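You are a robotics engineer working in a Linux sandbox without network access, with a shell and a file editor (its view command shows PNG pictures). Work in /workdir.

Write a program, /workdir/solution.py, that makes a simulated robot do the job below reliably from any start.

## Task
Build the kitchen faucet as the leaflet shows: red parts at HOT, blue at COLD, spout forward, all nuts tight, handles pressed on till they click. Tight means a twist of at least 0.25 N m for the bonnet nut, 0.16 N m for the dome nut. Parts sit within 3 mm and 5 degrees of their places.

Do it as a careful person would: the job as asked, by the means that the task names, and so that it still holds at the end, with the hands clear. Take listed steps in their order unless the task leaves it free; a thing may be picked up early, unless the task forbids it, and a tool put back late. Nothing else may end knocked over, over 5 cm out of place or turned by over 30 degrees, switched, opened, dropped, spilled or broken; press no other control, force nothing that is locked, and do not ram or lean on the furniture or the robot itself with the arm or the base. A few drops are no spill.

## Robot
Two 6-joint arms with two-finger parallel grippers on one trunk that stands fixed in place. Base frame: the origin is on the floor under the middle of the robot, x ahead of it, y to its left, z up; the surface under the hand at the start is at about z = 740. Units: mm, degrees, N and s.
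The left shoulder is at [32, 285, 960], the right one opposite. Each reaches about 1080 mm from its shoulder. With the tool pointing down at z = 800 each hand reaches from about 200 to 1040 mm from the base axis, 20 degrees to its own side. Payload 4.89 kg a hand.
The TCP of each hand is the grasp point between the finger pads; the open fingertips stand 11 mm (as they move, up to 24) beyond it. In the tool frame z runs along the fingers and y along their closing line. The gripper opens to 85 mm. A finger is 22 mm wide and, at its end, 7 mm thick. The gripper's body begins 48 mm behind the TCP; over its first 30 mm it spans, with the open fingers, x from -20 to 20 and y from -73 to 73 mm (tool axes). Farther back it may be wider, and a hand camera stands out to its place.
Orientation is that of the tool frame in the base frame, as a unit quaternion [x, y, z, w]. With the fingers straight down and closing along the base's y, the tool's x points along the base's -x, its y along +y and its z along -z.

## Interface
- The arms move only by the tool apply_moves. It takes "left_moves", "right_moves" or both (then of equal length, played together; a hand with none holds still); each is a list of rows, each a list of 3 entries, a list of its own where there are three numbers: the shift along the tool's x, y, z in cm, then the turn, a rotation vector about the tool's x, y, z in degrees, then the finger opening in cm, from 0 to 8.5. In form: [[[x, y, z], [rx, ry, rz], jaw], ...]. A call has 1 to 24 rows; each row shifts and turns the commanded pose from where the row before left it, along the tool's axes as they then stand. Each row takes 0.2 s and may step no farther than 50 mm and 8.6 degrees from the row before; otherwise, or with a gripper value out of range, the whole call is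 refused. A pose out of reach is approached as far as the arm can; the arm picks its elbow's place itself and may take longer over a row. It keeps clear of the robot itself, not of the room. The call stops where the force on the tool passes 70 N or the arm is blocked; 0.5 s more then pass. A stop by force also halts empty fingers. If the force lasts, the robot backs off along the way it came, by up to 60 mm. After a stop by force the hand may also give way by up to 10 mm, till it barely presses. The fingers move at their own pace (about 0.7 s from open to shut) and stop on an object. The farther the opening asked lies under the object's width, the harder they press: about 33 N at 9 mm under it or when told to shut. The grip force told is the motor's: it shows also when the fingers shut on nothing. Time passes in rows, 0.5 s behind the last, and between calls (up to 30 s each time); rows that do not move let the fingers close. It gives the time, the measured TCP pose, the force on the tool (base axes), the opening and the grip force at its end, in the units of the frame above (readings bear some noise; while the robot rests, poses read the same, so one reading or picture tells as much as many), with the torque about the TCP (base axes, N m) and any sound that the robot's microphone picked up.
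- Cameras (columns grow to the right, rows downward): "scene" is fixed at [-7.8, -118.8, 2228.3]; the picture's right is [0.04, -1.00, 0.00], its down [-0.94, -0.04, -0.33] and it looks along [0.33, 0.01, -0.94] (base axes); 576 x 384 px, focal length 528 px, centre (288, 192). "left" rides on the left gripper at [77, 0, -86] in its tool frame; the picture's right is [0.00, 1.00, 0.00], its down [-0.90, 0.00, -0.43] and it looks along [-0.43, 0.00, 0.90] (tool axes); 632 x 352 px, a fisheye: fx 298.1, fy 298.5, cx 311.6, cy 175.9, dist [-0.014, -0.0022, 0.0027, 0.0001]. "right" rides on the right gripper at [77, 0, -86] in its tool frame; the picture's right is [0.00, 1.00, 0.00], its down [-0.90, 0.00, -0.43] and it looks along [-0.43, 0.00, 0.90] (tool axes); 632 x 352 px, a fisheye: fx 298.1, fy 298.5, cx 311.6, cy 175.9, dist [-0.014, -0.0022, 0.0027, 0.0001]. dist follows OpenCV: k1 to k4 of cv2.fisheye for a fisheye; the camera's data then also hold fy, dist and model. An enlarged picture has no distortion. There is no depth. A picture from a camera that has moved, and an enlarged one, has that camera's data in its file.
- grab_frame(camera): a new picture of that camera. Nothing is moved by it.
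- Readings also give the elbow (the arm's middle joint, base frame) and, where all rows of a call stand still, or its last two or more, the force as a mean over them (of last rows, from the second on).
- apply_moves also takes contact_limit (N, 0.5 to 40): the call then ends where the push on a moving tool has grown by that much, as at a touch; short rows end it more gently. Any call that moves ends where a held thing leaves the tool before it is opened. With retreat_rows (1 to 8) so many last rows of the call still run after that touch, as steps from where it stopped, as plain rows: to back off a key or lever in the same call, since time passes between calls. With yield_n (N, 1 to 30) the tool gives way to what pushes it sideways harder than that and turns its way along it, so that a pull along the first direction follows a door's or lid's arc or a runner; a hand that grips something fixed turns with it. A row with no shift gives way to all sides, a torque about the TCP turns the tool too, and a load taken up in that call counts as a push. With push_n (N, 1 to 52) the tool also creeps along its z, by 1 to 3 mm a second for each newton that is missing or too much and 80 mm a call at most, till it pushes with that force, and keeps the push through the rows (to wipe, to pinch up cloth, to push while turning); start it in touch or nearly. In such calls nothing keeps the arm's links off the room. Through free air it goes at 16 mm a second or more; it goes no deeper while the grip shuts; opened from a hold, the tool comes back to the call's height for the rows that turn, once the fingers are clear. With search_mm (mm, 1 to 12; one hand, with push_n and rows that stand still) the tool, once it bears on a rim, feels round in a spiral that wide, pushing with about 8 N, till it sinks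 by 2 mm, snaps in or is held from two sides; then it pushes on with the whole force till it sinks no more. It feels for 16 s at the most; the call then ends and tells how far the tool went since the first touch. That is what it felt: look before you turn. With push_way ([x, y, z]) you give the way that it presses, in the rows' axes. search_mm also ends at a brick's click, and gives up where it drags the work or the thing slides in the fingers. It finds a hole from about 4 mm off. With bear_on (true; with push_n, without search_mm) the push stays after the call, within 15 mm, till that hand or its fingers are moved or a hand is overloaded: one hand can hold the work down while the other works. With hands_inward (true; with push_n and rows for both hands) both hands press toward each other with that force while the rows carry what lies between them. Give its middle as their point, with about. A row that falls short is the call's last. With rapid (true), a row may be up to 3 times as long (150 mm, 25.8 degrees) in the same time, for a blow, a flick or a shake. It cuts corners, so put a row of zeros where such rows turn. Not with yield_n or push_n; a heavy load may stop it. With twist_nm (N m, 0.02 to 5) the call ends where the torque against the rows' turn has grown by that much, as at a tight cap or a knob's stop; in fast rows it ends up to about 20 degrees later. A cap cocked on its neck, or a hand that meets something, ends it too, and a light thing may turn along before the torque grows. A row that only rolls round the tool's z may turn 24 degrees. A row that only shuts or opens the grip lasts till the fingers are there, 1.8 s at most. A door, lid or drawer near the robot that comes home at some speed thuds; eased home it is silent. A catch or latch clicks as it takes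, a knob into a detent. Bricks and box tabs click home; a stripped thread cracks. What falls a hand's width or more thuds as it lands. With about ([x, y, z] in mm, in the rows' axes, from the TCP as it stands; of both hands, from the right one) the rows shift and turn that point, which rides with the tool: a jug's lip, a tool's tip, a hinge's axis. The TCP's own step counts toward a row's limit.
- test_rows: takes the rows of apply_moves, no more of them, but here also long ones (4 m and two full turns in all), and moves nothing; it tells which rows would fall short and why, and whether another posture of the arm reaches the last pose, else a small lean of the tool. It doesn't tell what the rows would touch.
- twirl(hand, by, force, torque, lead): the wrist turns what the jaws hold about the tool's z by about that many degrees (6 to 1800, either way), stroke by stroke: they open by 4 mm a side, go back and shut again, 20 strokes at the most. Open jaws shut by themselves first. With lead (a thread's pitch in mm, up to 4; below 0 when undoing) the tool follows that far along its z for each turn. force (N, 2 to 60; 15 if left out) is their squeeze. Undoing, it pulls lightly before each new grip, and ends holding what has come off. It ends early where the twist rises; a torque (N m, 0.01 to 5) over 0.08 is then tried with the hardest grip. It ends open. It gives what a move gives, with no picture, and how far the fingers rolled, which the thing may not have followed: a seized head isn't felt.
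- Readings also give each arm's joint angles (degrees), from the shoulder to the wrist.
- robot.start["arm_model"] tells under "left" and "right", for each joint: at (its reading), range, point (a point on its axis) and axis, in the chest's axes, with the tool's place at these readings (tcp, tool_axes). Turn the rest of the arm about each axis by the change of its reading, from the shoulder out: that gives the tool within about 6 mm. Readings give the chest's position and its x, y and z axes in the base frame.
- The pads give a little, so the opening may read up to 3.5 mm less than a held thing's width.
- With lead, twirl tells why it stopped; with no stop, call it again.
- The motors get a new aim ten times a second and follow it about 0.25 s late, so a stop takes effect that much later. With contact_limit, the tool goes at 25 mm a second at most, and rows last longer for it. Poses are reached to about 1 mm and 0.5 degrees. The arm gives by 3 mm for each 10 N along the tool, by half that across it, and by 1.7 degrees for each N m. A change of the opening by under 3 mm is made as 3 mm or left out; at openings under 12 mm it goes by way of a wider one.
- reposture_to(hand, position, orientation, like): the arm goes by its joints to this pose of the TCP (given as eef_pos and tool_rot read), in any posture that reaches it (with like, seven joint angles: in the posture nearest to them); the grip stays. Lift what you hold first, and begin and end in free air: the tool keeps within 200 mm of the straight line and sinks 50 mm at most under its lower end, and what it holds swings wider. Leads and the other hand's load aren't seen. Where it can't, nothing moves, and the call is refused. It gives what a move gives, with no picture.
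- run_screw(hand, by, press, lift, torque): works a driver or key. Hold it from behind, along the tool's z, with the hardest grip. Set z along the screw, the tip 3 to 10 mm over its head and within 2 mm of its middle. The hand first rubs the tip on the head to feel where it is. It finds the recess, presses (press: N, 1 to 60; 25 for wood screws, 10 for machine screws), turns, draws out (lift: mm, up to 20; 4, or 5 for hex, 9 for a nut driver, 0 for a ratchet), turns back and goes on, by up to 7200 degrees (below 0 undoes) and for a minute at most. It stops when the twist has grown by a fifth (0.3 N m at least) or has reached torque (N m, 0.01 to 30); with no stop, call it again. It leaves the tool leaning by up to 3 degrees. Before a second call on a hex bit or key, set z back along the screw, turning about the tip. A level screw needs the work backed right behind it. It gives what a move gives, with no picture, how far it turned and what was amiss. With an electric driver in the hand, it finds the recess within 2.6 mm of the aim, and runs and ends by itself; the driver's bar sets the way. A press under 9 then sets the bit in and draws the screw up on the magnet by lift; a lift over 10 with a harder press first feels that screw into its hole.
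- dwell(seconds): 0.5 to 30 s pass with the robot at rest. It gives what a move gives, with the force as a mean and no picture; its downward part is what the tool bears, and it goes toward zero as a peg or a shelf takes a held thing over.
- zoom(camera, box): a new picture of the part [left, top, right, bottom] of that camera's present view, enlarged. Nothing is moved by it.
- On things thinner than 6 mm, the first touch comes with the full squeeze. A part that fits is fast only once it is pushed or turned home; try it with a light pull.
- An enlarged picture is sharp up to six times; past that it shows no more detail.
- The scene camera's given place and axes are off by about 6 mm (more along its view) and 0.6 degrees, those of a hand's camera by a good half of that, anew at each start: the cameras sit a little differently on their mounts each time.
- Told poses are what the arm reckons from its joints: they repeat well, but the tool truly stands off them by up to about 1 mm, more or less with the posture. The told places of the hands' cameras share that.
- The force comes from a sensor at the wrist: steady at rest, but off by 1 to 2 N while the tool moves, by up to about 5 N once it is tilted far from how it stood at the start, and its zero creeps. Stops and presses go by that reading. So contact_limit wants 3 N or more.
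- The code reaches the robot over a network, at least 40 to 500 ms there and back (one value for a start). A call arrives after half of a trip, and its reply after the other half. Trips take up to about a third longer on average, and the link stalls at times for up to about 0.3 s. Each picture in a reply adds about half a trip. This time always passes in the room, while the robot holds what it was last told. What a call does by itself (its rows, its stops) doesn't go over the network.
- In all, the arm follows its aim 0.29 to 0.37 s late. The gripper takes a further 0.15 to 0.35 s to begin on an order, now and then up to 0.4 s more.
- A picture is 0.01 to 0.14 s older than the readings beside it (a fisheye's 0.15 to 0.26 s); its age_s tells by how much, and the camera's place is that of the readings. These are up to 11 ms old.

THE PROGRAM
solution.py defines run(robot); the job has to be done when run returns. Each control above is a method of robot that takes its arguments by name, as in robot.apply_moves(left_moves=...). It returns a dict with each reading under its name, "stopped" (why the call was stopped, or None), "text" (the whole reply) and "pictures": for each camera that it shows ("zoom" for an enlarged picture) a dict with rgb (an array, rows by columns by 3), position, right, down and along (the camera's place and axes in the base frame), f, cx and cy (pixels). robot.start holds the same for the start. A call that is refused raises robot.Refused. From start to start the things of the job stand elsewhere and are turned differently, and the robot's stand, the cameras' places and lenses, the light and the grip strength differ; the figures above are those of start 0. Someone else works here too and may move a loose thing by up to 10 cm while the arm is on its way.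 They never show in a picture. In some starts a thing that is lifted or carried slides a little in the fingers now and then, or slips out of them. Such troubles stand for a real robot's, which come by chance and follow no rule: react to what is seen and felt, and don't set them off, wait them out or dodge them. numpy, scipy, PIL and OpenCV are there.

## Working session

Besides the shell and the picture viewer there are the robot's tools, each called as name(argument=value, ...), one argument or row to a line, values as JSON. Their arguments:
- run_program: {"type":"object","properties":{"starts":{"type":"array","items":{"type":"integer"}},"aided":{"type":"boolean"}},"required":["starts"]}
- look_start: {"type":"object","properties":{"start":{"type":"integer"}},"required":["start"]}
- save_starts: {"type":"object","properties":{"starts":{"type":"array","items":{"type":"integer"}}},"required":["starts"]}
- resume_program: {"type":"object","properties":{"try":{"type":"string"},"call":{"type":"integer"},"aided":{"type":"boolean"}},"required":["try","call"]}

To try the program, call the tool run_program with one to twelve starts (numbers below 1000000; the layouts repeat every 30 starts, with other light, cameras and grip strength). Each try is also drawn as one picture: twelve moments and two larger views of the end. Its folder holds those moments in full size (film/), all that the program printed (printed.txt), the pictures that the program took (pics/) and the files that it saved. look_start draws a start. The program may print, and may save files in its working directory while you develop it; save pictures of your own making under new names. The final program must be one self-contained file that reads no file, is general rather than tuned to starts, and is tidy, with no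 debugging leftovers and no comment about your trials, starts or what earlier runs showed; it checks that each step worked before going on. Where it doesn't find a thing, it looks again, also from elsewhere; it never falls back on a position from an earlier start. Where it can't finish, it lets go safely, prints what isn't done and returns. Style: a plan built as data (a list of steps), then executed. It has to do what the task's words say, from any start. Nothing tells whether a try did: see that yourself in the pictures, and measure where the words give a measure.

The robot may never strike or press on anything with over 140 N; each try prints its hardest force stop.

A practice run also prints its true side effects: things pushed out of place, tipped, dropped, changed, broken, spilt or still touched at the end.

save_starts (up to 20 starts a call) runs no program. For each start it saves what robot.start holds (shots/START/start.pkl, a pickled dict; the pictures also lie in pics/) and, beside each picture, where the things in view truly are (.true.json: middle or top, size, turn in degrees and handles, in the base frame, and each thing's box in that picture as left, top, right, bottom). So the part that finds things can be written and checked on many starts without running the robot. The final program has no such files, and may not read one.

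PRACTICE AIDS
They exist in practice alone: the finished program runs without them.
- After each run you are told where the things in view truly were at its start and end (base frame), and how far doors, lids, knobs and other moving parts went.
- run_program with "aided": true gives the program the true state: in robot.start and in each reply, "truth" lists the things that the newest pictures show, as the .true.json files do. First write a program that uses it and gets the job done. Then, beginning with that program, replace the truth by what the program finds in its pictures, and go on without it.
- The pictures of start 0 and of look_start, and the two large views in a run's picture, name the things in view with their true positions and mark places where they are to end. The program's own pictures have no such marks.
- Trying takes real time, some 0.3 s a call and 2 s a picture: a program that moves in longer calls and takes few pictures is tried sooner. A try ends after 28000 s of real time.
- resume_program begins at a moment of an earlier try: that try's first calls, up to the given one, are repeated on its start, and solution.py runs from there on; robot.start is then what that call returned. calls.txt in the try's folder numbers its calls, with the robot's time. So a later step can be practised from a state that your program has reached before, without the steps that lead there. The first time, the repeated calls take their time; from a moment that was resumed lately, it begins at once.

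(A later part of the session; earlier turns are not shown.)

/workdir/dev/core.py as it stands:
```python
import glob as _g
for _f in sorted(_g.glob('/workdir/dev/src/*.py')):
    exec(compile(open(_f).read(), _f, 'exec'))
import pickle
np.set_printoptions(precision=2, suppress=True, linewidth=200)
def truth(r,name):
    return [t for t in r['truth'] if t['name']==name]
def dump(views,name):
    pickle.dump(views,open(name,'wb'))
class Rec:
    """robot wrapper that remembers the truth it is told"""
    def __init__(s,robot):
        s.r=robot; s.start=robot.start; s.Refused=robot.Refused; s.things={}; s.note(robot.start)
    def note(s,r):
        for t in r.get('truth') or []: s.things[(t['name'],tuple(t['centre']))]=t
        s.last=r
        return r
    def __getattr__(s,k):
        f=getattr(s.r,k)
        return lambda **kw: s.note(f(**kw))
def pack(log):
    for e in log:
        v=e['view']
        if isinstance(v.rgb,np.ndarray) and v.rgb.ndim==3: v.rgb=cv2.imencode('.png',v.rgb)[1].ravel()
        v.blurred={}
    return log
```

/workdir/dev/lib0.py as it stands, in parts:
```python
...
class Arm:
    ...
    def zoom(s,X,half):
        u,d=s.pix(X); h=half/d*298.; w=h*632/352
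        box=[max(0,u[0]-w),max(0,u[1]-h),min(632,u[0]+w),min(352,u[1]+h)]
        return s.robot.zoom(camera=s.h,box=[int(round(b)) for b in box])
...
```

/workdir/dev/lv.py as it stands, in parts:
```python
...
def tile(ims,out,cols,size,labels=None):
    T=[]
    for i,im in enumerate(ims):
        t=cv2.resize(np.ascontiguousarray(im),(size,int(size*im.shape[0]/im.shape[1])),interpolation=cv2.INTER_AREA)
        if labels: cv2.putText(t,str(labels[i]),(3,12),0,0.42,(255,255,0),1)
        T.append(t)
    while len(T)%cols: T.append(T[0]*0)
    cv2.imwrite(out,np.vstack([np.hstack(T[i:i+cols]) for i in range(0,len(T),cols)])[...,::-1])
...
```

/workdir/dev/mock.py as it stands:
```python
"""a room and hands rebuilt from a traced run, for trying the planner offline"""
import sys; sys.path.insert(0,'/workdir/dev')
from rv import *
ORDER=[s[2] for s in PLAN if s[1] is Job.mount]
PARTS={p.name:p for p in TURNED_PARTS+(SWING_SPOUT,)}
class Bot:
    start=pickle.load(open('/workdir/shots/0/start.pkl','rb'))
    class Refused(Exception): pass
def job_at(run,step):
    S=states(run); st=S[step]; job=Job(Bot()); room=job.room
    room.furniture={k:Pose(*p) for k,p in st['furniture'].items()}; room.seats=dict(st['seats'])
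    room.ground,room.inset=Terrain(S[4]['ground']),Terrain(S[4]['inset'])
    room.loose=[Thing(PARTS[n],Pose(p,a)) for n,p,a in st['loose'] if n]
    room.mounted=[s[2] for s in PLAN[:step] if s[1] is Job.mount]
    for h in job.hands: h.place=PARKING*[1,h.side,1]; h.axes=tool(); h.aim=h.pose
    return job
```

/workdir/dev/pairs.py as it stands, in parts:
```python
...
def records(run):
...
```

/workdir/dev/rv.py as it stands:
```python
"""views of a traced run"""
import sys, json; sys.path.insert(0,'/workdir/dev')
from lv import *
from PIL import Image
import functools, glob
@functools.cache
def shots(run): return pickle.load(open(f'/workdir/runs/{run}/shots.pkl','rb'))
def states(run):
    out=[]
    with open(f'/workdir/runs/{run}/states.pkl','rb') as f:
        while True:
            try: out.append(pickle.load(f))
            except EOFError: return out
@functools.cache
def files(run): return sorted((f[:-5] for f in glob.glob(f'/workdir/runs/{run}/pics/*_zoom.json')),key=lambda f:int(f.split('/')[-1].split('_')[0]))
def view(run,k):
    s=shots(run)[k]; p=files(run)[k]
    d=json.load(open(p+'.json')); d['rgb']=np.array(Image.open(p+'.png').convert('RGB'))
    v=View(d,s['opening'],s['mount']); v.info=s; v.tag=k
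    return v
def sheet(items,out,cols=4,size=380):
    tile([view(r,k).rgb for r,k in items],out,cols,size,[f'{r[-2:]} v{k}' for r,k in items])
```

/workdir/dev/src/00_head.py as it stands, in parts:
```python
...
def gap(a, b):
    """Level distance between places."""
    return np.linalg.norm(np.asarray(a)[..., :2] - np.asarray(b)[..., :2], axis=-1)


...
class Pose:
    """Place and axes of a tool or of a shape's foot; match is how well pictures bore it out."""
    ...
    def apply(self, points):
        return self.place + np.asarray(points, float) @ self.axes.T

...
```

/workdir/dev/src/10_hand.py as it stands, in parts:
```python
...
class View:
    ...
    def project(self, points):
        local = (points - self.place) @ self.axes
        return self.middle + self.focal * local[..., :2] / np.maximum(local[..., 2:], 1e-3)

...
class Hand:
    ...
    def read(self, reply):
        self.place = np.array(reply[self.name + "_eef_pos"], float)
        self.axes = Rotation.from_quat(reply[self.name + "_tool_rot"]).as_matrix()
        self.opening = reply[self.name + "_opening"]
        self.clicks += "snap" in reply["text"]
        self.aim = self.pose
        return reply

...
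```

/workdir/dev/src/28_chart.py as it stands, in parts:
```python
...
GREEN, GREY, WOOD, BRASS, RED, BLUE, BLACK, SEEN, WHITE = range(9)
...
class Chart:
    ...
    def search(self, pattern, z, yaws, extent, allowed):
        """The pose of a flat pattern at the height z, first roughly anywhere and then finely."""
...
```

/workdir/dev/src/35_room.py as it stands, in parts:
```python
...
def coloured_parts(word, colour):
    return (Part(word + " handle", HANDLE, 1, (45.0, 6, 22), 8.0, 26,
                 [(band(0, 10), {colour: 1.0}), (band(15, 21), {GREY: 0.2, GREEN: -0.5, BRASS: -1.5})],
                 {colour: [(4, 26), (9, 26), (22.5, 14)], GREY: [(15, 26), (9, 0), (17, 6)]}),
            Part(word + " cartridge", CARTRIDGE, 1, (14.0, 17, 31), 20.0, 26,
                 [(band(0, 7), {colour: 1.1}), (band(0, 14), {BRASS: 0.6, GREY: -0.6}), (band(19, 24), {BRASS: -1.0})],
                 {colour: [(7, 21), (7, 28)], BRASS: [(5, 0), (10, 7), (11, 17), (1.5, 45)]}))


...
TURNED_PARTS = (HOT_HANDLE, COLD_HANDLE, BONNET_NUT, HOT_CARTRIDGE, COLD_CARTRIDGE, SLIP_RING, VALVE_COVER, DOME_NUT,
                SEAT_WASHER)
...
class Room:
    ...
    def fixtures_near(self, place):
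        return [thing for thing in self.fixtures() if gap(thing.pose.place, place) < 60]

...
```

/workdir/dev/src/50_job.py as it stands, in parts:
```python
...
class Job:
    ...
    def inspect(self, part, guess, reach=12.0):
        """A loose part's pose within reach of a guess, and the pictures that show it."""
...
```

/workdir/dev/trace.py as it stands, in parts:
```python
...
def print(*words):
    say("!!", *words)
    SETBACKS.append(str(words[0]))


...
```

```bash
cd /workdir; for r in 156 91; do echo "--- $r"; grep -v test: runs/027_start$r/log.txt | sed -n '/slipped/,$p' | grep -v 'sits?\|fixture' | sed -E 's/chart .*\| /chart /; s/(swing_spout|bonnet_nut|slip_ring|valve_cover|dome_nut|hot_handle|cold_handle)\[[^]]*\][0-9.]+ ?//g' | cut -c1-150 | head -18; done; grep -n 'fit' runs/027_start92/log.txt | sed -n 8,14p | cut -c1-120
```

```text
--- 156
[402s c255] !! mount the cold cartridge at COLD: the cold cartridge slipped out of the left hand
[459s c299]   chart cold_cartridge[582. 232.]0.97 
[478s c311]    fit [709.8 -85.5 800.7] tilt 0.0 m 0.00 v92,93 
[478s c311]   inspect [709.3 -89.1 832.8] tilt 172.1 m 0.29 true [590.0, 248.0, 754.0] tilt 90 
[478s c311]   sits False true [590.0, 248.0, 754.0] tilt 90 
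[496s c318]    fit [578.6 236.4 736.3] tilt 0.0 m 0.00 v94,95 
[496s c318]   inspect [578.6 236.4 736.3] tilt 0.0 m 0.00 true [590.0, 248.0, 754.0] tilt 90 
[548s c355]   chart cold_cartridge[580. 234.]1.00 
[566s c362]    fit [583.5 233.6 737.4] tilt 0.0 m 0.00 v108,109 
[566s c362]   inspect [577.3 228.6 750.4] tilt 77.8 m 0.40 true [590.0, 248.0, 754.0] tilt 90 
[576s c368]    fit [567.1 130.4 741. ] tilt 0.0 m 0.00 v110,111 
[576s c368]   inspect [567.1 130.4 741. ] tilt 0.0 m 0.00 true [590.0, 248.0, 754.0] tilt 90 
[587s c374]    fit [757.8 105.6 799.7] tilt 0.0 m 0.00 v112,113 
[587s c374]   inspect [757.8 105.6 799.7] tilt 0.0 m 0.00 true [590.0, 248.0, 754.0] tilt 90 (cpu 19)
[617s c381]    fit [734.2   5.2 792.2] tilt 0.0 m 0.05 v114,115 
[617s c381]   inspect [704.7 -63.8 824.3] tilt 160.2 m 0.11 true [590.0, 248.0, 754.0] tilt 90 (cpu 18)
[642s c387]    fit [708.9 -96.  793.3] tilt 0.0 m 0.00 v116,117 
[642s c387]   inspect [710.8 -86.6 832.2] tilt 173.6 m 0.20 true [590.0, 248.0, 754.0] tilt 90 (cpu 19)
--- 91
[350s c232] !! mount the hot cartridge at HOT: the hot cartridge slipped out of the right hand
[408s c276]   chart hot_cartridge[ 606. -176.]1.12 cold_cartridge[390. 102.]0.84 
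[432s c289]    fit [515.  200.9 796.6] tilt 0.0 m 0.10 v85,86 
[432s c289]   inspect [506.4 203.2 843.7] tilt 167.3 m 0.21 true [605.0, -177.0, 763.0] tilt 0 
[432s c289]   sits False true [605.0, -177.0, 763.0] tilt 0 
[450s c296]    fit [ 604.5 -176.6  740.1] tilt 0.0 m 0.85 v87,88 
[450s c296]   inspect [ 604.5 -176.6  740.1] tilt 0.0 m 0.85 true [605.0, -177.0, 763.0] tilt 0 
[458s c299]    last [ 604.4 -176.8  740.1] tilt 0.0 m 0.92 moved 0.2 v89 
[462s c300]   straddle right [ 604.5 -176.6  739.8] tilt 0.0 m 0.85 tool [ 604.4 -176.8  783.8] yaw 60 tilt 0 jaw 28 v89 
[464s c302]   grasp open 13.5 held [-0.2 -0.3 44.2] m 0.98 slant 0 able ['left', 'right'] 
[467s c304]    stop: apply_moves stopped in row 5 (right hand): the held thing left the tool; the commanded pose is now the measured one
[467s c304] !! mount the hot cartridge at HOT: the hot cartridge slipped out of the right hand
[525s c348]   chart hot_cartridge[ 574. -142.]1.12 cold_cartridge[388. 100.]0.68 
[549s c361]    fit [513.8 202.2 797.3] tilt 0.0 m 0.21 v105,106 
[549s c361]   inspect [506.  202.2 842.7] tilt 167.4 m 0.28 true [565.0, -135.0, 751.0] tilt 109 
[549s c361]   sits False true [565.0, -135.0, 751.0] tilt 109 
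[567s c368]    fit [ 572.3 -143.5  741. ] tilt 0.0 m 0.00 v107,108 
[567s c368]   inspect [ 572.3 -143.5  741. ] tilt 0.0 m 0.00 true [565.0, -135.0, 751.0] tilt 109 
72:[507s c327]    fit [443.8 177.8 737. ] tilt 0.0 m 0.00 v96,97 
75:[576s c371]    fit [443.9 177.6 736.6] tilt 0.0 m 0.00 v110,111 
77:[587s c377]    fit [476.2  69.5 772.7] tilt 0.0 m 0.00 v112,113 
79:[598s c383]    fit [543.3 170.2 799.6] tilt 0.0 m 0.00 v114,115 
81:[623s c389]    fit [544.3  72.6 789.5] tilt 0.0 m 0.26 v116,117 
83:[647s c395]    fit [546.6 -26.4 784.2] tilt 0.0 m 0.00 v118,119 
86:[734s c440]    fit [443.9 177.9 737.3] tilt 0.0 m 0.00 v132,133 
```

```bash
cd /workdir; cat > dev/t_lie.py <<'EOF'
"""close looks at turned parts that are not upright, from traced runs"""
import sys,re,glob,time; sys.path.insert(0,'/workdir/dev')
from mock import *
from pairs import records
np.set_printoptions(precision=1,suppress=True,linewidth=200)
def cases(runs):
    out=[]
    for run in runs:
        titles=[s['title'] for s in states(run)]; S=shots(run); seen={}
        for r in records(run):
            if r['kind']!='inspect' or r['true'] is None or 'spout' in r['title'] or not r['title'].startswith('mount'): continue
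            part=[p for p in TURNED_PARTS if p.name in r['title']][0]
            point=S[r['views'][0]]['point']
            if gap(point,r['true'])>40 or (r['true_tilt']<4 and (r['match']>0.55)) or part.reversible and r['true_tilt']>176 and r['match']>0.55: continue
            if gap(point,states(run)[-1]['seats']['HOT'])<2 or gap(point,states(run)[-1]['seats']['COLD'])<2 or gap(point,states(run)[-1]['seats']['POST'])<2: continue
            key=(part.name,tuple(r['true'])); seen[key]=seen.get(key,0)+1
            if seen[key]>2: continue
            step=[k for k,t in enumerate(titles) if t==r['title']][r['nth']]
            out.append(dict(r,part=part,point=point,step=step))
    return out
def solve(c,reach=None):
    j=job_at(c['run'],c['step']); views=[view(c['run'],k) for k in c['views']]
    for v in views: v.screens=j.room.fixtures_near(c['point'])
    j.close_views=lambda *a: views
    guess=Pose(c['point']-c['part'].shape.middle)
    return j.inspect(c['part'],guess,*([reach] if reach else []))[0]
if __name__=='__main__':
    runs=sorted(r.split('/')[-1] for r in glob.glob('/workdir/runs/02[4-9]_*')+glob.glob('/workdir/runs/03*') if glob.glob(r+'/pics/*zoom.png') and glob.glob(r+'/shots.pkl') and len(states(r.split('/')[-1]))>4)
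    C=cases(runs); k,n=int(sys.argv[1]),int(sys.argv[2]); bad=0; T=time.process_time()
    for i,c in list(enumerate(C))[k::n]:
        p=solve(c,float(sys.argv[3]) if len(sys.argv)>3 else None); mid=p.apply(c['part'].shape.middle)
        ok=p.sure and np.linalg.norm(mid-c['true'])<4 and (abs(p.tilt-c['true_tilt'])<6 or c['part'].reversible and abs(180-p.tilt-c['true_tilt'])<6)
        bad+=not ok
        if not ok or p.match<0.65: print(i,c['run'],c['views'],c['part'].name,'off',round(float(gap(c['point'],c['true']))),'z',c['true'][2],'tilt',c['true_tilt'],'->',f"{p.match:.2f} d {np.linalg.norm(mid-c['true']):.0f} tilt {p.tilt:.0f}",'ok' if ok else 'BAD',flush=True)
    print(bad,'bad of',len(C[k::n]),'cpu',round(time.process_time()-T))
EOF
cat > dev/two.sh <<'EOF'
#!/bin/bash
# two.sh SCRIPT ARGS: runs both halves
s=$1; shift
OMP_NUM_THREADS=1 python3 $s 0 2 "$@" > /tmp/a.txt 2>&1 &
OMP_NUM_THREADS=1 python3 $s 1 2 "$@" > /tmp/b.txt 2>&1
wait; cat /tmp/a.txt /tmp/b.txt
EOF
chmod +x dev/two.sh; dev/two.sh dev/t_lie.py
```

```text
2 024_start64 (164, 165) valve cover off 1 z 759.0 tilt 177.0 -> 0.64 d 3 tilt 180 ok
18 027_start156 (108, 109) cold cartridge off 17 z 754.0 tilt 90.0 -> 0.40 d 2 tilt 78 BAD
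20 027_start91 (121, 122) hot cartridge off 11 z 751.0 tilt 109.0 -> 0.00 d 15 tilt 0 BAD
22 027_start92 (110, 111) cold cartridge off 14 z 751.0 tilt 109.0 -> 0.00 d 14 tilt 0 BAD
3 bad of 12 cpu 52
11 027_start107 (195, 196) cold handle off 36 z 763.0 tilt 90.0 -> 0.06 d 19 tilt 116 BAD
15 027_start108 (223, 224) cold handle off 29 z 763.0 tilt 90.0 -> 0.00 d 25 tilt 0 BAD
17 027_start156 (94, 95) cold cartridge off 18 z 754.0 tilt 90.0 -> 0.00 d 17 tilt 0 BAD
19 027_start91 (107, 108) hot cartridge off 11 z 751.0 tilt 109.0 -> 0.00 d 17 tilt 0 BAD
21 027_start92 (96, 97) cold cartridge off 16 z 751.0 tilt 109.0 -> 0.04 d 15 tilt 93 BAD
5 bad of 12 cpu 47
```

```bash
cd /workdir; dev/two.sh dev/t_lie.py 24; dev/two.sh dev/t_lie.py 36
```

```text
2 024_start64 (164, 165) valve cover off 1 z 759.0 tilt 177.0 -> 0.64 d 3 tilt 180 ok
4 024_start65 (30, 31) seat washer off 3 z 754.0 tilt 34.0 -> 0.54 d 2 tilt 16 BAD
10 027_start107 (191, 192) cold handle off 20 z 753.0 tilt 180.0 -> 0.00 d 17 tilt 0 BAD
18 027_start156 (108, 109) cold cartridge off 17 z 754.0 tilt 90.0 -> 0.34 d 2 tilt 77 BAD
20 027_start91 (121, 122) hot cartridge off 11 z 751.0 tilt 109.0 -> 0.00 d 15 tilt 0 BAD
22 027_start92 (110, 111) cold cartridge off 14 z 751.0 tilt 109.0 -> 0.05 d 20 tilt 97 BAD
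5 bad of 12 cpu 51
11 027_start107 (195, 196) cold handle off 36 z 763.0 tilt 90.0 -> 0.28 d 3 tilt 88 BAD
17 027_start156 (94, 95) cold cartridge off 18 z 754.0 tilt 90.0 -> 0.28 d 1 tilt 82 BAD
19 027_start91 (107, 108) hot cartridge off 11 z 751.0 tilt 109.0 -> 0.00 d 17 tilt 0 BAD
21 027_start92 (96, 97) cold cartridge off 16 z 751.0 tilt 109.0 -> 0.05 d 20 tilt 98 BAD
4 bad of 12 cpu 47
2 024_start64 (164, 165) valve cover off 1 z 759.0 tilt 177.0 -> 0.63 d 3 tilt 180 ok
4 024_start65 (30, 31) seat washer off 3 z 754.0 tilt 34.0 -> 0.54 d 2 tilt 16 BAD
18 027_start156 (108, 109) cold cartridge off 17 z 754.0 tilt 90.0 -> 0.37 d 2 tilt 78 BAD
20 027_start91 (121, 122) hot cartridge off 11 z 751.0 tilt 109.0 -> 0.00 d 15 tilt 0 BAD
22 027_start92 (110, 111) cold cartridge off 14 z 751.0 tilt 109.0 -> 0.00 d 14 tilt 0 BAD
4 bad of 12 cpu 77
17 027_start156 (94, 95) cold cartridge off 18 z 754.0 tilt 90.0 -> 0.23 d 1 tilt 90 BAD
19 027_start91 (107, 108) hot cartridge off 11 z 751.0 tilt 109.0 -> 0.00 d 17 tilt 0 BAD
21 027_start92 (96, 97) cold cartridge off 16 z 751.0 tilt 109.0 -> 0.05 d 20 tilt 98 BAD
3 bad of 12 cpu 66
```

```bash
cd /workdir; cat dev/lv.py | head -40; cat > dev/t_lie2.py <<'EOF'
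from t_lie import *
runs=['027_start156','027_start91','027_start92']
C=[c for c in cases(runs)][::2]
ims=[]
for c in C:
    for k in c['views']:
        v=view(c['run'],k); p=v.project(c['true']); s=int(32*v.focal/np.linalg.norm(v.place-c['true']))
        ims.append(cv2.getRectSubPix(v.rgb,(2*s,2*s),tuple(map(float,p))))
tile(ims,'/tmp/s.png',3,380)
EOF
python3 dev/t_lie2.py
```

```text
import sys; sys.path.insert(0,'/workdir/dev')
from core import *
def tile(ims,out,cols,size,labels=None):
    T=[]
    for i,im in enumerate(ims):
        t=cv2.resize(np.ascontiguousarray(im),(size,int(size*im.shape[0]/im.shape[1])),interpolation=cv2.INTER_AREA)
        if labels: cv2.putText(t,str(labels[i]),(3,12),0,0.42,(255,255,0),1)
        T.append(t)
    while len(T)%cols: T.append(T[0]*0)
    cv2.imwrite(out,np.vstack([np.hstack(T[i:i+cols]) for i in range(0,len(T),cols)])[...,::-1])
def load(path,M=None):
    log,th=pickle.load(open(path,'rb'))
    for e in log:
        e['view'].blurred={}
        if e['view'].rgb.ndim==1: e['view'].rgb=cv2.imdecode(e['view'].rgb,1)
        if M: e['view'].mount_at(M[e['hand']])
    return log,th
def overlay(view,shape,pose,im=None,col=(255,0,255),rad=1):
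    im=view.rgb.copy() if im is None else im
    p,t=shape.edges(pose.local(view.place)); p=pose.apply(p); s=shown_in(view,p,shape)
    for u in view.project(p[s]): cv2.circle(im,(int(u[0]*16),int(u[1]*16)),int(rad*16),col,-1,cv2.LINE_AA,4)
    return im
```

View /tmp/s.png

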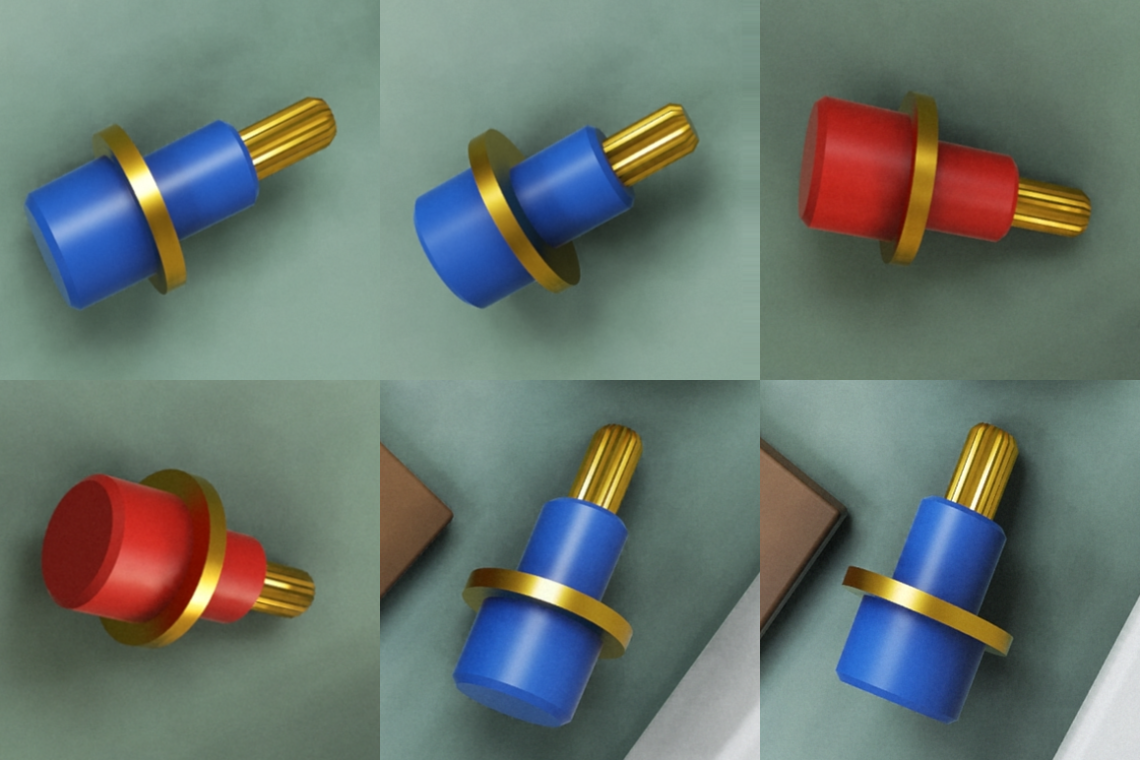

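```bash
cd /workdir; python3 - <<'EOF'
import sys; sys.path.insert(0,'dev'); from edit import sub
sub('35_room.py',('''{colour: [(7, 21), (7, 28)], BRASS: [(5, 0), (10, 7), (11, 17), (1.5, 45)]}''','''{colour: [(5, 0), (10, 7), (7, 21), (7, 28)], BRASS: [(13.5, 15.5), (11, 17), (4, 38), (1.5, 45)]}'''))
EOF
dev/two.sh dev/t_lie.py 12; dev/two.sh dev/t_lie.py 45
```

```text
2 024_start64 (164, 165) valve cover off 1 z 759.0 tilt 177.0 -> 0.64 d 3 tilt 180 ok
0 bad of 12 cpu 55
11 027_start107 (195, 196) cold handle off 36 z 763.0 tilt 90.0 -> 0.06 d 19 tilt 116 BAD
15 027_start108 (223, 224) cold handle off 29 z 763.0 tilt 90.0 -> 0.00 d 25 tilt 0 BAD
2 bad of 12 cpu 52
2 024_start64 (164, 165) valve cover off 1 z 759.0 tilt 177.0 -> 0.64 d 3 tilt 180 ok
4 024_start65 (30, 31) seat washer off 3 z 754.0 tilt 34.0 -> 0.54 d 2 tilt 16 BAD
10 027_start107 (191, 192) cold handle off 20 z 753.0 tilt 180.0 -> 0.00 d 17 tilt 0 BAD
2 bad of 12 cpu 105
0 bad of 12 cpu 95
```

```bash
cd /workdir; for r in 129 107 108 90 93; do echo "--- $r"; grep -h 'LET FALL\|!!\|stop: apply\|set down' runs/027_start$r/log.txt | grep -v 'slipped out\|left the tool' | cut -c1-150; done
```

```text
--- 129
[165s c107]   LET FALL seat washer row 6 [483.5 224.9 812.9]
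[272s c188]    stop: apply_moves stopped in row 1 (left hand): the force on the tool passed its limit at 70 N (the readings are from after the stop); 
[773s c432] !! mount the valve cover at COLD: the valve cover is no longer where it was seen
[990s c587]   LET FALL cold handle row 17 [470.5 -84.7 870.8]
[1144s c707]   LET FALL slip ring row 5 [346.   50.6 829. ]
[1301s c812]   set down [ 498.7 -290.5  746.3] tilt 22.4 m 0.42 tool tilt 33 yaw -0 
[1335s c828]   LET FALL swing spout row 10 [ 485.3 -124.4  875.1]
[1529s c964]   LET FALL dome nut row 5 [374.9 372.1 791.3]
[1827s c1118] !! The faucet is built.
--- 107
[370s c196]   LET FALL cold cartridge row 10 [453.3 223.3 791.4]
[526s c272]   set down [365.  406.7 740. ] tilt 0.0 m 0.00 tool tilt 55 yaw -80 
[964s c420]   LET FALL valve cover row 5 [520.7 340.8 799.3]
[1308s c606]   LET FALL cold handle row 4 [383.4 231.8 792.6]
[1464s c682]   set down [413.7 215.1 762.8] tilt 90.1 m 0.91 tool tilt 40 yaw -80 
[1596s c744]   set down [400.  203.1 740. ] tilt 0.0 m 0.00 tool tilt 40 yaw 20 
[1773s c838]   LET FALL swing spout row 10 [ 678.8 -117.4  873.8]
[1904s c905] !! mount the swing spout at POST: the swing spout is no longer where it was seen
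[2050s c977]   set down [ 866.2 -302.2  757.3] tilt 90.0 m 0.30 tool tilt 26 yaw -40 
[2094s c994]   set down [ 864.9 -360.   757.2] tilt 90.0 m 0.15 tool tilt 20 yaw -80 
[2146s c1014]   set down [ 713.2 -474.3  747.2] tilt 22.3 m 0.73 tool tilt 32 yaw 40 
[2540s c1173] !! The faucet is built.
--- 108
[634s c329]   LET FALL valve cover row 4 [452.6 401.4 810.8]
[905s c513]   LET FALL cold handle row 8 [442.8 164.5 837.5]
[1094s c634] !! mount the cold handle at COLD: no hand gets to a free spot for the cold handle
[1299s c761]   set down [366.4 384.5 762.9] tilt 89.9 m 0.92 tool tilt 40 yaw -80 
[1415s c829]   set down [360.5 372.9 740. ] tilt 0.0 m 0.00 tool tilt 40 yaw -80 
[1497s c892]   LET FALL slip ring row 4 [314.7 145.7 796.3]
[1653s c996]   LET FALL swing spout row 23 [ 506.5 -143.4  840.2]
[1784s c1075]   set down [ 358.1 -205.8  747.9] tilt 22.4 m 0.60 tool tilt 31 yaw -0 
[1867s c1122]   LET FALL slip ring row 13 [469.8 131.9 873.7]
[1954s c1186] !! mount the slip ring at POST: no hand gets to the slip ring
[2350s c1387] !! The faucet is built.
--- 90
[201s c136]   LET FALL seat washer row 9 [ 548.  -103.9  838.4]
[285s c202] !! mount the seat washer at COLD: the seat washer is no longer where it was seen
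[791s c463]   LET FALL valve cover row 19 [550.8 102.6 863.4]
[893s c533] !! mount the valve cover at HOT: the valve cover is no longer where it was seen
[1010s c609]   set down [541.2 244.1 764.9] tilt 90.0 m 0.57 tool tilt 40 yaw 20 
[1046s c627]   set down [564.6 256.4 740. ] tilt 0.0 m 0.00 tool tilt 45 yaw 20 
[1350s c840]   LET FALL swing spout row 61 [552.2 -17.8 868.1]
[1521s c963] !! mount the swing spout at POST: the swing spout has slid in the fingers
[1535s c971]   set down [ 415.2 -353.3  746.9] tilt 10.3 m 0.31 tool tilt 10 yaw 100 
[1919s c1183] !! The faucet is built.
--- 93
[203s c136]   LET FALL seat washer row 4 [407.2  97.7 796.5]
[297s c206] !! mount the seat washer at COLD: the fingers do not hold the seat washer
[997s c586]   LET FALL cold handle row 19 [369.4 271.5 792.3]
[1216s c744]   LET FALL swing spout row 63 [517.2 -89.2 871.1]
[1474s c927] !! mount the swing spout at POST: no swing spout is found
[1728s c1106] !! mount the swing spout at POST: no swing spout is found
[1738s c1111] !! Not done: mount the swing spout at POST; mount the slip ring at POST; mount the dome nut at POST; tighten the dome nut at POST; aim t
```

```bash
cd /workdir; cat > dev/lg.sh <<'EOF'
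#!/bin/bash
# lg.sh RUN FROM_CALL TO_CALL
grep -v 'test:\|sits?\|   fit\|fixture' /workdir/runs/$1/log.txt | awk -v a=$2 -v b=$3 'match($0,/ c[0-9]+\]/){c=substr($0,RSTART+2,RLENGTH-3)+0; if(c>=a&&c<=b)print}' | sed -E 's/chart .*\| /chart /; s/^\[[0-9]+s /[/; s/\. +/ /g; s/ +/ /g' | cut -c1-${4:-150}
EOF
chmod +x dev/lg.sh; dev/lg.sh 027_start129 150 200; awk '$1>=180&&$1<=190' runs/027_start129/moves.txt | cut -c1-200; echo; dev/lg.sh 027_start107 880 1030
```

```text
[c152] chart swing_spout[ 492 -370.]0.75 hot_handle[ 292 -244.]1.16 cold_handle[252 310.]1.19 bonnet_nut[408 290.]0.97 bonnet_nut[ 394 -216.]0.95 hot_
[c164] inspect [483 113.9 791.1] tilt 0.0 m 0.00 true [466.0, 315.0, 743.0] tilt 180 
[c164] sits False true [466.0, 315.0, 743.0] tilt 180 
[c171] inspect [466 315.5 739.8] tilt 0.0 m 0.97 true [466.0, 315.0, 743.0] tilt 180 
[c174] last [466.1 315.5 739.8] tilt 0.0 m 0.99 moved 0.1 v52 
[c175] straddle left [466 315.5 739.9] tilt 0.0 m 0.98 tool [466 315.7 766 ] yaw -15 tilt 0 jaw 33 v52 
[c177] grasp open 17.7 held [-0.2 0.8 26.2] m 0.82 slant 0 able ['left', 'right'] 
[c182] seat [477.9 116.3 790 ] yaw -33 v54 
[c184] watch [477.1 116.6 817.3] tilt 0.2 m 0.77 held [ 0.1 -0 26.2] v55 
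[c187] watch [478.4 116 812 ] tilt 0.2 m 0.76 held [ 0.2 0.4 26.2] v56 
[c187] lower ok [478.4 116 812 ] 
[c188] stop: apply_moves stopped in row 1 (left hand): the force on the tool passed its limit at 70 N (the readings are from after the stop); the comm
[c195] sits True true [478.0, 116.0, 801.0] tilt 154 
[c195] == mount the seat washer at COLD
181 265.5 left 5 aim [508.   95.3 865.4] off [0.2 0.2 0.2] jaw 15.4 17.7 F [-1.0, -0.3, 0.4] 11.3  
182 view 54 left place [508.   96.4 865.3] aim [508.1  95.4 865.5]
183 267.9 left 7 aim [477.4 115.7 843.2] off [-0.2  0.7  0.3] jaw 15.4 17.7 F [-0.5, -0.6, 0.2] 11.6  
184 view 55 left place [476.7 117.  843.6] aim [477.3 116.1 843.4]
185 269.8 left 4 aim [478.1 116.1 843.2] off [ 0.3 -0.5  0.5] jaw 15.4 17.7 F [-0.5, -0.2, 0.0] 11.5  
186 270.9 left 2 aim [478.2 116.  838.1] off [ 0.2 -0.6  0.1] jaw 15.4 17.7 F [-0.6, -0.3, 0.9] 11.7 {'contact_limit': 4.0} 
187 view 56 left place [478.1 116.2 838.1] aim [478.2 115.8 838.1]
188 272.2 left 1 aim [478.2 115.8 838.1] off [ 0.2 -0.3  0.1] jaw 28.4 28.8 F [-0.2, -0.9, -0.2] 0.0  stopped in row 1 (left hand): the force on the tool passed its limit a
189 273.9 left 5 aim [478.4 115.5 883.1] off [ 0.2 -0.   0.4] jaw 28.4 27.9 F [-1.0, -0.4, -0.6] 0.0  

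[c884] chart swing_spout[ 726 -225.]0.85 slip_ring[344 -44.]0.99 dome_nut[428 316.]0.98 
[c896] inspect [612.7 49.2 788.4] tilt 22.0 m 0.05 true [642.0, -205.0, 755.0] tilt 90 
[c896] sits False true [642.0, -205.0, 755.0] tilt 90 
[c902] inspect [ 727.9 -227 756.7] tilt 90.0 m 0.86 true [642.0, -205.0, 755.0] tilt 90 
[c905] last [ 732.7 -226.6 756.7] tilt 90.0 m 0.50 moved 4.9 v258 
[c905] !! mount the swing spout at POST: the swing spout is no longer where it was seen
[c948] chart swing_spout[ 724 -227.]0.73 slip_ring[344 -44.]0.98 dome_nut[430 316.]0.99 
[c960] inspect [613.6 52 781.6] tilt 6.2 m 0.08 true [642.0, -205.0, 755.0] tilt 90 
[c960] sits False true [642.0, -205.0, 755.0] tilt 90 
[c966] inspect [ 727.8 -227 756.9] tilt 90.4 m 0.90 true [642.0, -205.0, 755.0] tilt 90 
[c969] last [ 730.6 -227.4 756.9] tilt 90.4 m 0.47 moved 2.8 v277 
[c970] straddle right [ 727.1 -226.3 758.8] tilt 91.0 m 0.79 tool [ 654.4 -206.8 770.8] yaw -15 tilt 31 jaw 32 v277 
[c972] grasp open 17.9 held [-56.3 -4.9 45.2] m 0.30 slant 71 able ['left', 'right'] 
[c977] set down [ 866.2 -302.2 757.3] tilt 90.0 m 0.30 tool tilt 26 yaw -40 
[c983] inspect [ 868.9 -306 757.2] tilt 90.0 m 1.01 true [799.0, -252.0, 755.0] tilt 90 
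[c986] last [ 869.3 -306.3 757.2] tilt 90.0 m 1.06 moved 0.5 v281 
[c987] straddle right [ 868.9 -305.9 757.9] tilt 90.5 m 1.01 tool [ 832.8 -284.8 773.5] yaw -62 tilt 22 jaw 32 v281 
[c989] grasp open 17.9 held [-34.3 11 26.7] m 0.15 slant 70 able ['left', 'right'] 
[c994] set down [ 864.9 -360 757.2] tilt 90.0 m 0.15 tool tilt 20 yaw -80 
[c1000] inspect [ 866.6 -356.2 760.2] tilt 91.9 m 0.90 true [817.0, -283.0, 755.0] tilt 90 
[c1004] last [ 866.8 -356.3 760.2] tilt 91.9 m 1.13 moved 0.2 v285 
[c1006] straddle right [ 866.7 -356.3 759.5] tilt 91.2 m 0.99 tool [ 831.8 -327.3 773.4] yaw 102 tilt 42 jaw 25 v285 
[c1008] grasp open 17.9 held [ 32.4 -10 33 ] m 0.73 slant 49 able ['left', 'right'] 
[c1014] set down [ 713.2 -474.3 747.2] tilt 22.3 m 0.73 tool tilt 32 yaw 40 
[c1020] inspect [ 712.9 -474.1 742.5] tilt 12.6 m 1.08 true [777.0, -418.0, 766.0] tilt 12 
[c1023] last [ 712.6 -474.5 742.5] tilt 12.6 m 1.23 moved 0.5 v289 
[c1024] straddle right [ 712.8 -474.3 742.5] tilt 12.5 m 1.11 tool [ 763.1 -430.4 768.3] yaw 42 tilt 13 jaw 32 v289 
[c1026] grasp open 17.9 held [59.8 -0.2 39.5] m 1.00 slant 0 able ['left', 'right'] 
```

```bash
cd /workdir; python3 - <<'EOF'
import glob,re
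out=[]
for d in sorted(glob.glob('runs/02[2-7]_*')):
    try: M=[l for l in open(d+'/moves.txt').read().split('\n') if ' view ' not in l and ' aim ' in l]
    except: continue
    for a,b in zip(M,M[1:]):
        if 'jaw 28.4' in b and 'jaw 15.4' in a and 'contact_limit' in a:
            v=re.search(r'aim \[(.*?)\] off \[(.*?)\]',a); z=float(v[1].split()[2])+float(v[2].split()[2])
            F=re.search(r'F \[(.*?)\]',a)[1].split(',')[2]
            if z>800: out.append((round(z,1),float(F),'T' if 'force on' in a else '', 'STOP' if 'stopped' in b else ''))
print(len(out)); print(' '.join(f'{z}/{F}{t}{s}' for z,F,t,s in sorted(out)))
EOF
dev/lg.sh 027_start108 557 830 | grep -v 'last\|watch'; dev/lg.sh 027_start108 1160 1300 | grep -v 'last\|watch'
```

```text
79
837.5/1.7 837.7/2.0 837.8/-0.3 837.8/0.5 837.8/0.6 837.8/0.8 837.9/0.9 838.0/0.5 838.0/0.5 838.0/1.0T 838.0/1.1 838.1/0.7 838.1/2.2 838.1/2.9 838.2/-0.1 838.2/0.1T 838.2/0.5 838.2/0.9 838.2/0.9STOP 838.2/1.0T 838.2/1.5 838.2/1.6 838.2/2.4 838.3/0.0 838.3/0.4 838.3/0.6 838.3/1.1 838.3/1.1 838.3/1.5 838.3/2.9 838.4/-0.2 838.4/0.0 838.4/0.6 838.4/1.0T 838.4/1.6 838.4/2.0 838.4/2.1 838.4/2.6 838.5/0.3 838.5/0.4 838.5/0.4 838.5/0.5 838.5/2.5 838.6/-0.2 838.6/-0.1T 838.6/0.6 838.6/0.7 838.6/1.6 838.6/1.6 838.7/0.1 838.7/0.4 838.7/0.8 838.8/0.2 838.8/0.4T 838.8/0.5 838.8/1.3 838.8/1.5 838.8/3.2 838.9/0.4 838.9/0.4 838.9/0.9 838.9/1.5T 839.0/0.1 839.0/0.3 839.0/0.4 839.0/0.8 839.0/0.8T 839.0/1.0 839.1/-0.3 839.1/0.2 839.2/0.6 839.2/1.0 839.2/1.2 839.3/0.2 839.3/0.8 839.4/0.3 839.5/-0.2 839.5/0.4 839.6/-0.4
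[c558] chart swing_spout[ 416 -454.]0.72 slip_ring[254 144.]0.99 slip_ring[248 76.]0.99 dome_nut[282 472.]0.99 STRAY[401 301.]0.00 
[c570] inspect [530.2 45.9 829.5] tilt 0.0 m 0.00 true [403.0, 301.0, 753.0] tilt 180 
[c570] sits False true [403.0, 301.0, 753.0] tilt 180 
[c578] inspect [450.7 172.1 775.7] tilt 0.0 m 0.00 true [403.0, 301.0, 753.0] tilt 180 
[c615] chart swing_spout[ 417 -456.]0.72 slip_ring[248 76.]0.99 slip_ring[254 144.]0.99 dome_nut[282 472.]0.99 STRAY[399 300.]0.00 
[c622] inspect [451.2 170 777.9] tilt 0.0 m 0.00 true [403.0, 301.0, 753.0] tilt 180 
[c628] inspect [402 300.6 765.8] tilt 179.6 m 0.94 true [403.0, 301.0, 753.0] tilt 180 
[c632] straddle left [402 300.7 765.9] tilt 179.3 m 0.88 tool [406.4 298.8 767.4] yaw -23 tilt 20 jaw 59 v185 
[c634] grasp open 44.9 held [ 4 -0.6 3.2] m 0.85 slant 159 able ['left', 'right'] (cpu 28)
[c634] NO OPTION of 360 
[c634] !! mount the cold handle at COLD: no hand gets to a free spot for the cold handle
[c635] NO OPTION of 360 
[c636] NO OPTION of 360 
[c679] chart swing_spout[ 418 -457.]0.73 slip_ring[248 76.]1.00 slip_ring[254 144.]0.99 dome_nut[282 472.]0.99 STRAY[401 300.]0.00 
[c691] inspect [529.4 45.9 830.5] tilt 0.0 m 0.00 true [403.0, 300.0, 753.0] tilt 180 
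[c691] sits False true [403.0, 300.0, 753.0] tilt 180 
[c699] inspect [450.1 170.8 778.7] tilt 0.0 m 0.00 true [403.0, 300.0, 753.0] tilt 180 
[c736] chart swing_spout[ 417 -457.]0.67 slip_ring[254 144.]0.99 slip_ring[248 76.]0.99 dome_nut[282 472.]0.99 STRAY[400 300.]0.00 
[c743] inspect [450.1 157.7 774.7] tilt 0.0 m 0.00 true [403.0, 300.0, 753.0] tilt 180 
[c749] inspect [401.7 299.9 765.8] tilt 179.6 m 0.94 true [403.0, 300.0, 753.0] tilt 180 
[c753] straddle left [401.7 299.9 765.6] tilt 179.7 m 0.92 tool [388.2 291.2 765.1] yaw -148 tilt 50 jaw 59 v221 
[c755] grasp open 44.5 held [10.8 0.4 12.2] m 0.92 slant 130 able ['left', 'right'] (cpu 27)
[c761] set down [366.4 384.5 762.9] tilt 89.9 m 0.92 tool tilt 40 yaw -80 
[c767] inspect [358.1 378.5 761.9] tilt 0.0 m 0.00 true [340.0, 366.0, 763.0] tilt 90 
[c804] chart swing_spout[ 418 -457.]0.71 slip_ring[248 74.]0.99 slip_ring[254 144.]0.98 dome_nut[282 472.]0.99 STRAY[339 361.]0.00 
[c811] inspect [450.2 155.4 776.5] tilt 0.0 m 0.00 true [340.0, 366.0, 763.0] tilt 90 
[c817] inspect [336.8 378.5 763.2] tilt 90.0 m 0.88 true [340.0, 366.0, 763.0] tilt 90 
[c821] straddle left [336.9 378.4 762.9] tilt 89.9 m 0.88 tool [340.6 352.6 773.1] yaw -76 tilt 51 jaw 59 v241 
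[c823] grasp open 44.9 held [ 8.8 -0.6 26.8] m 0.59 slant 40 able ['left', 'right'] (cpu 23)
[c829] set down [360.5 372.9 740 ] tilt 0.0 m 0.00 tool tilt 40 yaw -80 
[c1167] chart slip_ring[406 184.]0.98 dome_nut[282 472.]0.99 
[c1180] inspect [491 147 830.7] tilt 58.3 m 0.26 true [526.0, 146.0, 792.0] tilt 2 
[c1180] sits False true [526.0, 146.0, 792.0] tilt 2 
[c1186] inspect [405.4 183.3 739.4] tilt 0.0 m 0.82 true [407.0, 184.0, 742.0] tilt 180 
[c1186] NO OPTION of 5280 (cpu 9)
[c1186] !! mount the slip ring at POST: no hand gets to the slip ring
[c1228] chart slip_ring[406 184.]0.99 dome_nut[282 472.]0.99 
[c1241] inspect [525.3 156.8 847.4] tilt 60.8 m 0.19 true [526.0, 146.0, 792.0] tilt 2 
[c1241] sits False true [526.0, 146.0, 792.0] tilt 2 
[c1247] inspect [405.5 183.3 739.8] tilt 0.0 m 0.82 true [407.0, 184.0, 742.0] tilt 180 
[c1252] straddle left [405.5 183.3 739.9] tilt 0.0 m 0.84 tool [406 191.8 762.5] yaw -90 tilt 0 jaw 43 v359 
[c1254] grasp open 36.0 held [-8.3 -0.4 22.7] m 0.81 slant 0 able ['left', 'right'] 
[c1259] seat [524.7 146.2 790 ] yaw -84 v361 
[c1264] lower ok [524.8 146.3 825.4] 
[c1272] sits True true [526.0, 146.0, 792.0] tilt 2 
[c1272] == mount the dome nut at POST
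[c1278] inspect [281.6 473.3 739.7] tilt 0.0 m 0.80 true [282.0, 474.0, 751.0] tilt 0 
[c1284] straddle left [281.6 473.4 739.9] tilt 0.0 m 0.78 tool [284.8 473.7 767.1] yaw 15 tilt 10 jaw 50 v368 
[c1286] grasp open 34.7 held [-1.4 -0.1 27.3] m 0.73 slant 10 able ['left', 'right'] 
[c1291] seat [524.9 146.2 790 ] yaw -54 v370 
[c1298] lower ok [524.8 146.3 832.6] 
```

```bash
cd /workdir; dev/lg.sh 027_start90 182 202 | grep -v chart; dev/lg.sh 027_start90 246 275 | grep -v 'chart\|watch'; echo; dev/lg.sh 027_start90 508 533 | grep -v chart;  dev/lg.sh 027_start90 590 609 | grep -v chart; echo; dev/lg.sh 027_start90 884 1010 ; echo; dev/lg.sh 027_start93 185 206 | grep -v chart;  dev/lg.sh 027_start93 255 275 | grep -v 'chart\|watch'
```

```text
[c193] inspect [ 548.8 -110.7 794.9] tilt 0.0 m 0.00 true [513.0, -175.0, 743.0] tilt 180 
[c193] sits False true [513.0, -175.0, 743.0] tilt 180 
[c199] inspect [ 512 -174.8 740.3] tilt 0.0 m 0.69 true [513.0, -175.0, 743.0] tilt 180 
[c202] last [ 512 -174.8 740.3] tilt 0.0 m 0.24 moved 0.1 v61 
[c202] !! mount the seat washer at COLD: the seat washer is no longer where it was seen
[c257] inspect [ 552.6 -102.9 793.9] tilt 0.0 m 0.00 true [513.0, -175.0, 743.0] tilt 180 
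[c257] sits False true [513.0, -175.0, 743.0] tilt 180 
[c263] inspect [ 512.2 -175 740 ] tilt 0.0 m 0.79 true [513.0, -175.0, 743.0] tilt 180 
[c266] last [ 512.6 -175.2 740 ] tilt 0.0 m 0.94 moved 0.5 v80 
[c267] straddle right [ 512.4 -175 739.6] tilt 0.0 m 0.81 tool [ 512.3 -183 765.1] yaw 90 tilt 0 jaw 33 v80 
[c269] grasp open 18.1 held [-8.4 0.2 25.4] m 0.88 slant 0 able ['left', 'right'] 
[c274] seat [ 546.5 -106.2 790 ] yaw 89 v82 

[c521] inspect [554.9 62.6 840.7] tilt 101.2 m 0.42 true [539.0, 249.0, 758.0] tilt 0 
[c521] sits False true [539.0, 249.0, 758.0] tilt 0 
[c527] inspect [531.7 194.6 773.6] tilt 179.6 m 0.66 true [539.0, 249.0, 758.0] tilt 0 
[c533] last [531.6 196 773.6] tilt 179.6 m 0.44 moved 1.4 v155 
[c533] !! mount the valve cover at HOT: the valve cover is no longer where it was seen
[c595] inspect [531.6 194.8 773.6] tilt 179.7 m 0.65 true [539.0, 249.0, 758.0] tilt 0 
[c601] last [531.5 194.7 773.6] tilt 179.7 m 0.62 moved 0.2 v174 
[c602] straddle left [531.5 194.8 773.7] tilt 179.8 m 0.64 tool [538.6 209.6 772.3] yaw 63 tilt 50 jaw 63 v174 
[c604] grasp open 49.6 held [11.7 0.9 11.7] m 0.57 slant 130 able ['left', 'right'] 
[c609] set down [541.2 244.1 764.9] tilt 90.0 m 0.57 tool tilt 40 yaw 20 

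[c886] chart swing_spout[498 -18.]0.80 dome_nut[674 350.]1.00 
[c898] inspect [550.3 -35.7 798 ] tilt 68.4 m 0.31 true [479.0, -2.0, 797.0] tilt 28 
[c898] sits False true [479.0, -2.0, 797.0] tilt 28 
[c904] inspect [508 -16.4 787.8] tilt 25.7 m 0.44 true [479.0, -2.0, 797.0] tilt 28 
[c943] chart swing_spout[511 -36.]0.80 dome_nut[674 350.]0.99 
[c949] inspect [530.7 -52.7 791.4] tilt 30.5 m 0.59 true [479.0, -2.0, 797.0] tilt 28 
[c953] last [532.4 -54.2 791.4] tilt 30.5 m 0.62 moved 2.3 v271 
[c954] straddle right [530.8 -52.7 791.6] tilt 30.5 m 0.59 tool [468.1 1.4 807.9] yaw 131 tilt 30 jaw 32 v271 
[c956] grasp open 18.1 held [69.7 -1.2 48.6] m 0.31 slant 0 able ['left', 'right'] (cpu 16)
[c961] seat [549.3 -6.1 790 ] yaw 179 v273 
[c963] !! mount the swing spout at POST: the swing spout has slid in the fingers
[c971] set down [ 415.2 -353.3 746.9] tilt 10.3 m 0.31 tool tilt 10 yaw 100 

[c193] inspect [ 518.6 -147.2 792.2] tilt 0.0 m 0.00 true [515.0, 50.0, 797.0] tilt 0 
[c193] sits False true [515.0, 50.0, 797.0] tilt 0 
[c200] inspect [322.2 173.5 739.7] tilt 0.0 m 0.96 true [322.0, 174.0, 743.0] tilt 180 
[c203] last [322 173.5 739.7] tilt 0.0 m 0.99 moved 0.2 v61 
[c204] straddle left [322.1 173.6 739.7] tilt 0.0 m 0.97 tool [321.6 177.6 765.7] yaw -75 tilt 0 jaw 33 v61 
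[c206] !! mount the seat washer at COLD: the fingers do not hold the seat washer
[c261] inspect [ 531 -142.1 805.5] tilt 80.1 m 0.11 true [515.0, 50.0, 797.0] tilt 0 
[c261] sits False true [515.0, 50.0, 797.0] tilt 0 
[c268] inspect [260.2 166.4 740.2] tilt 0.0 m 0.97 true [322.0, 174.0, 743.0] tilt 180 
[c271] last [260.2 166.3 740.2] tilt 0.0 m 0.99 moved 0.1 v80 
[c272] straddle left [260.2 166.4 740.3] tilt 0.0 m 0.98 tool [260.8 166 766.2] yaw -45 tilt 0 jaw 33 v80 
[c274] grasp open 17.6 held [ 0.5 -0.4 25.9] m 0.94 slant 0 able ['left', 'right'] 
```

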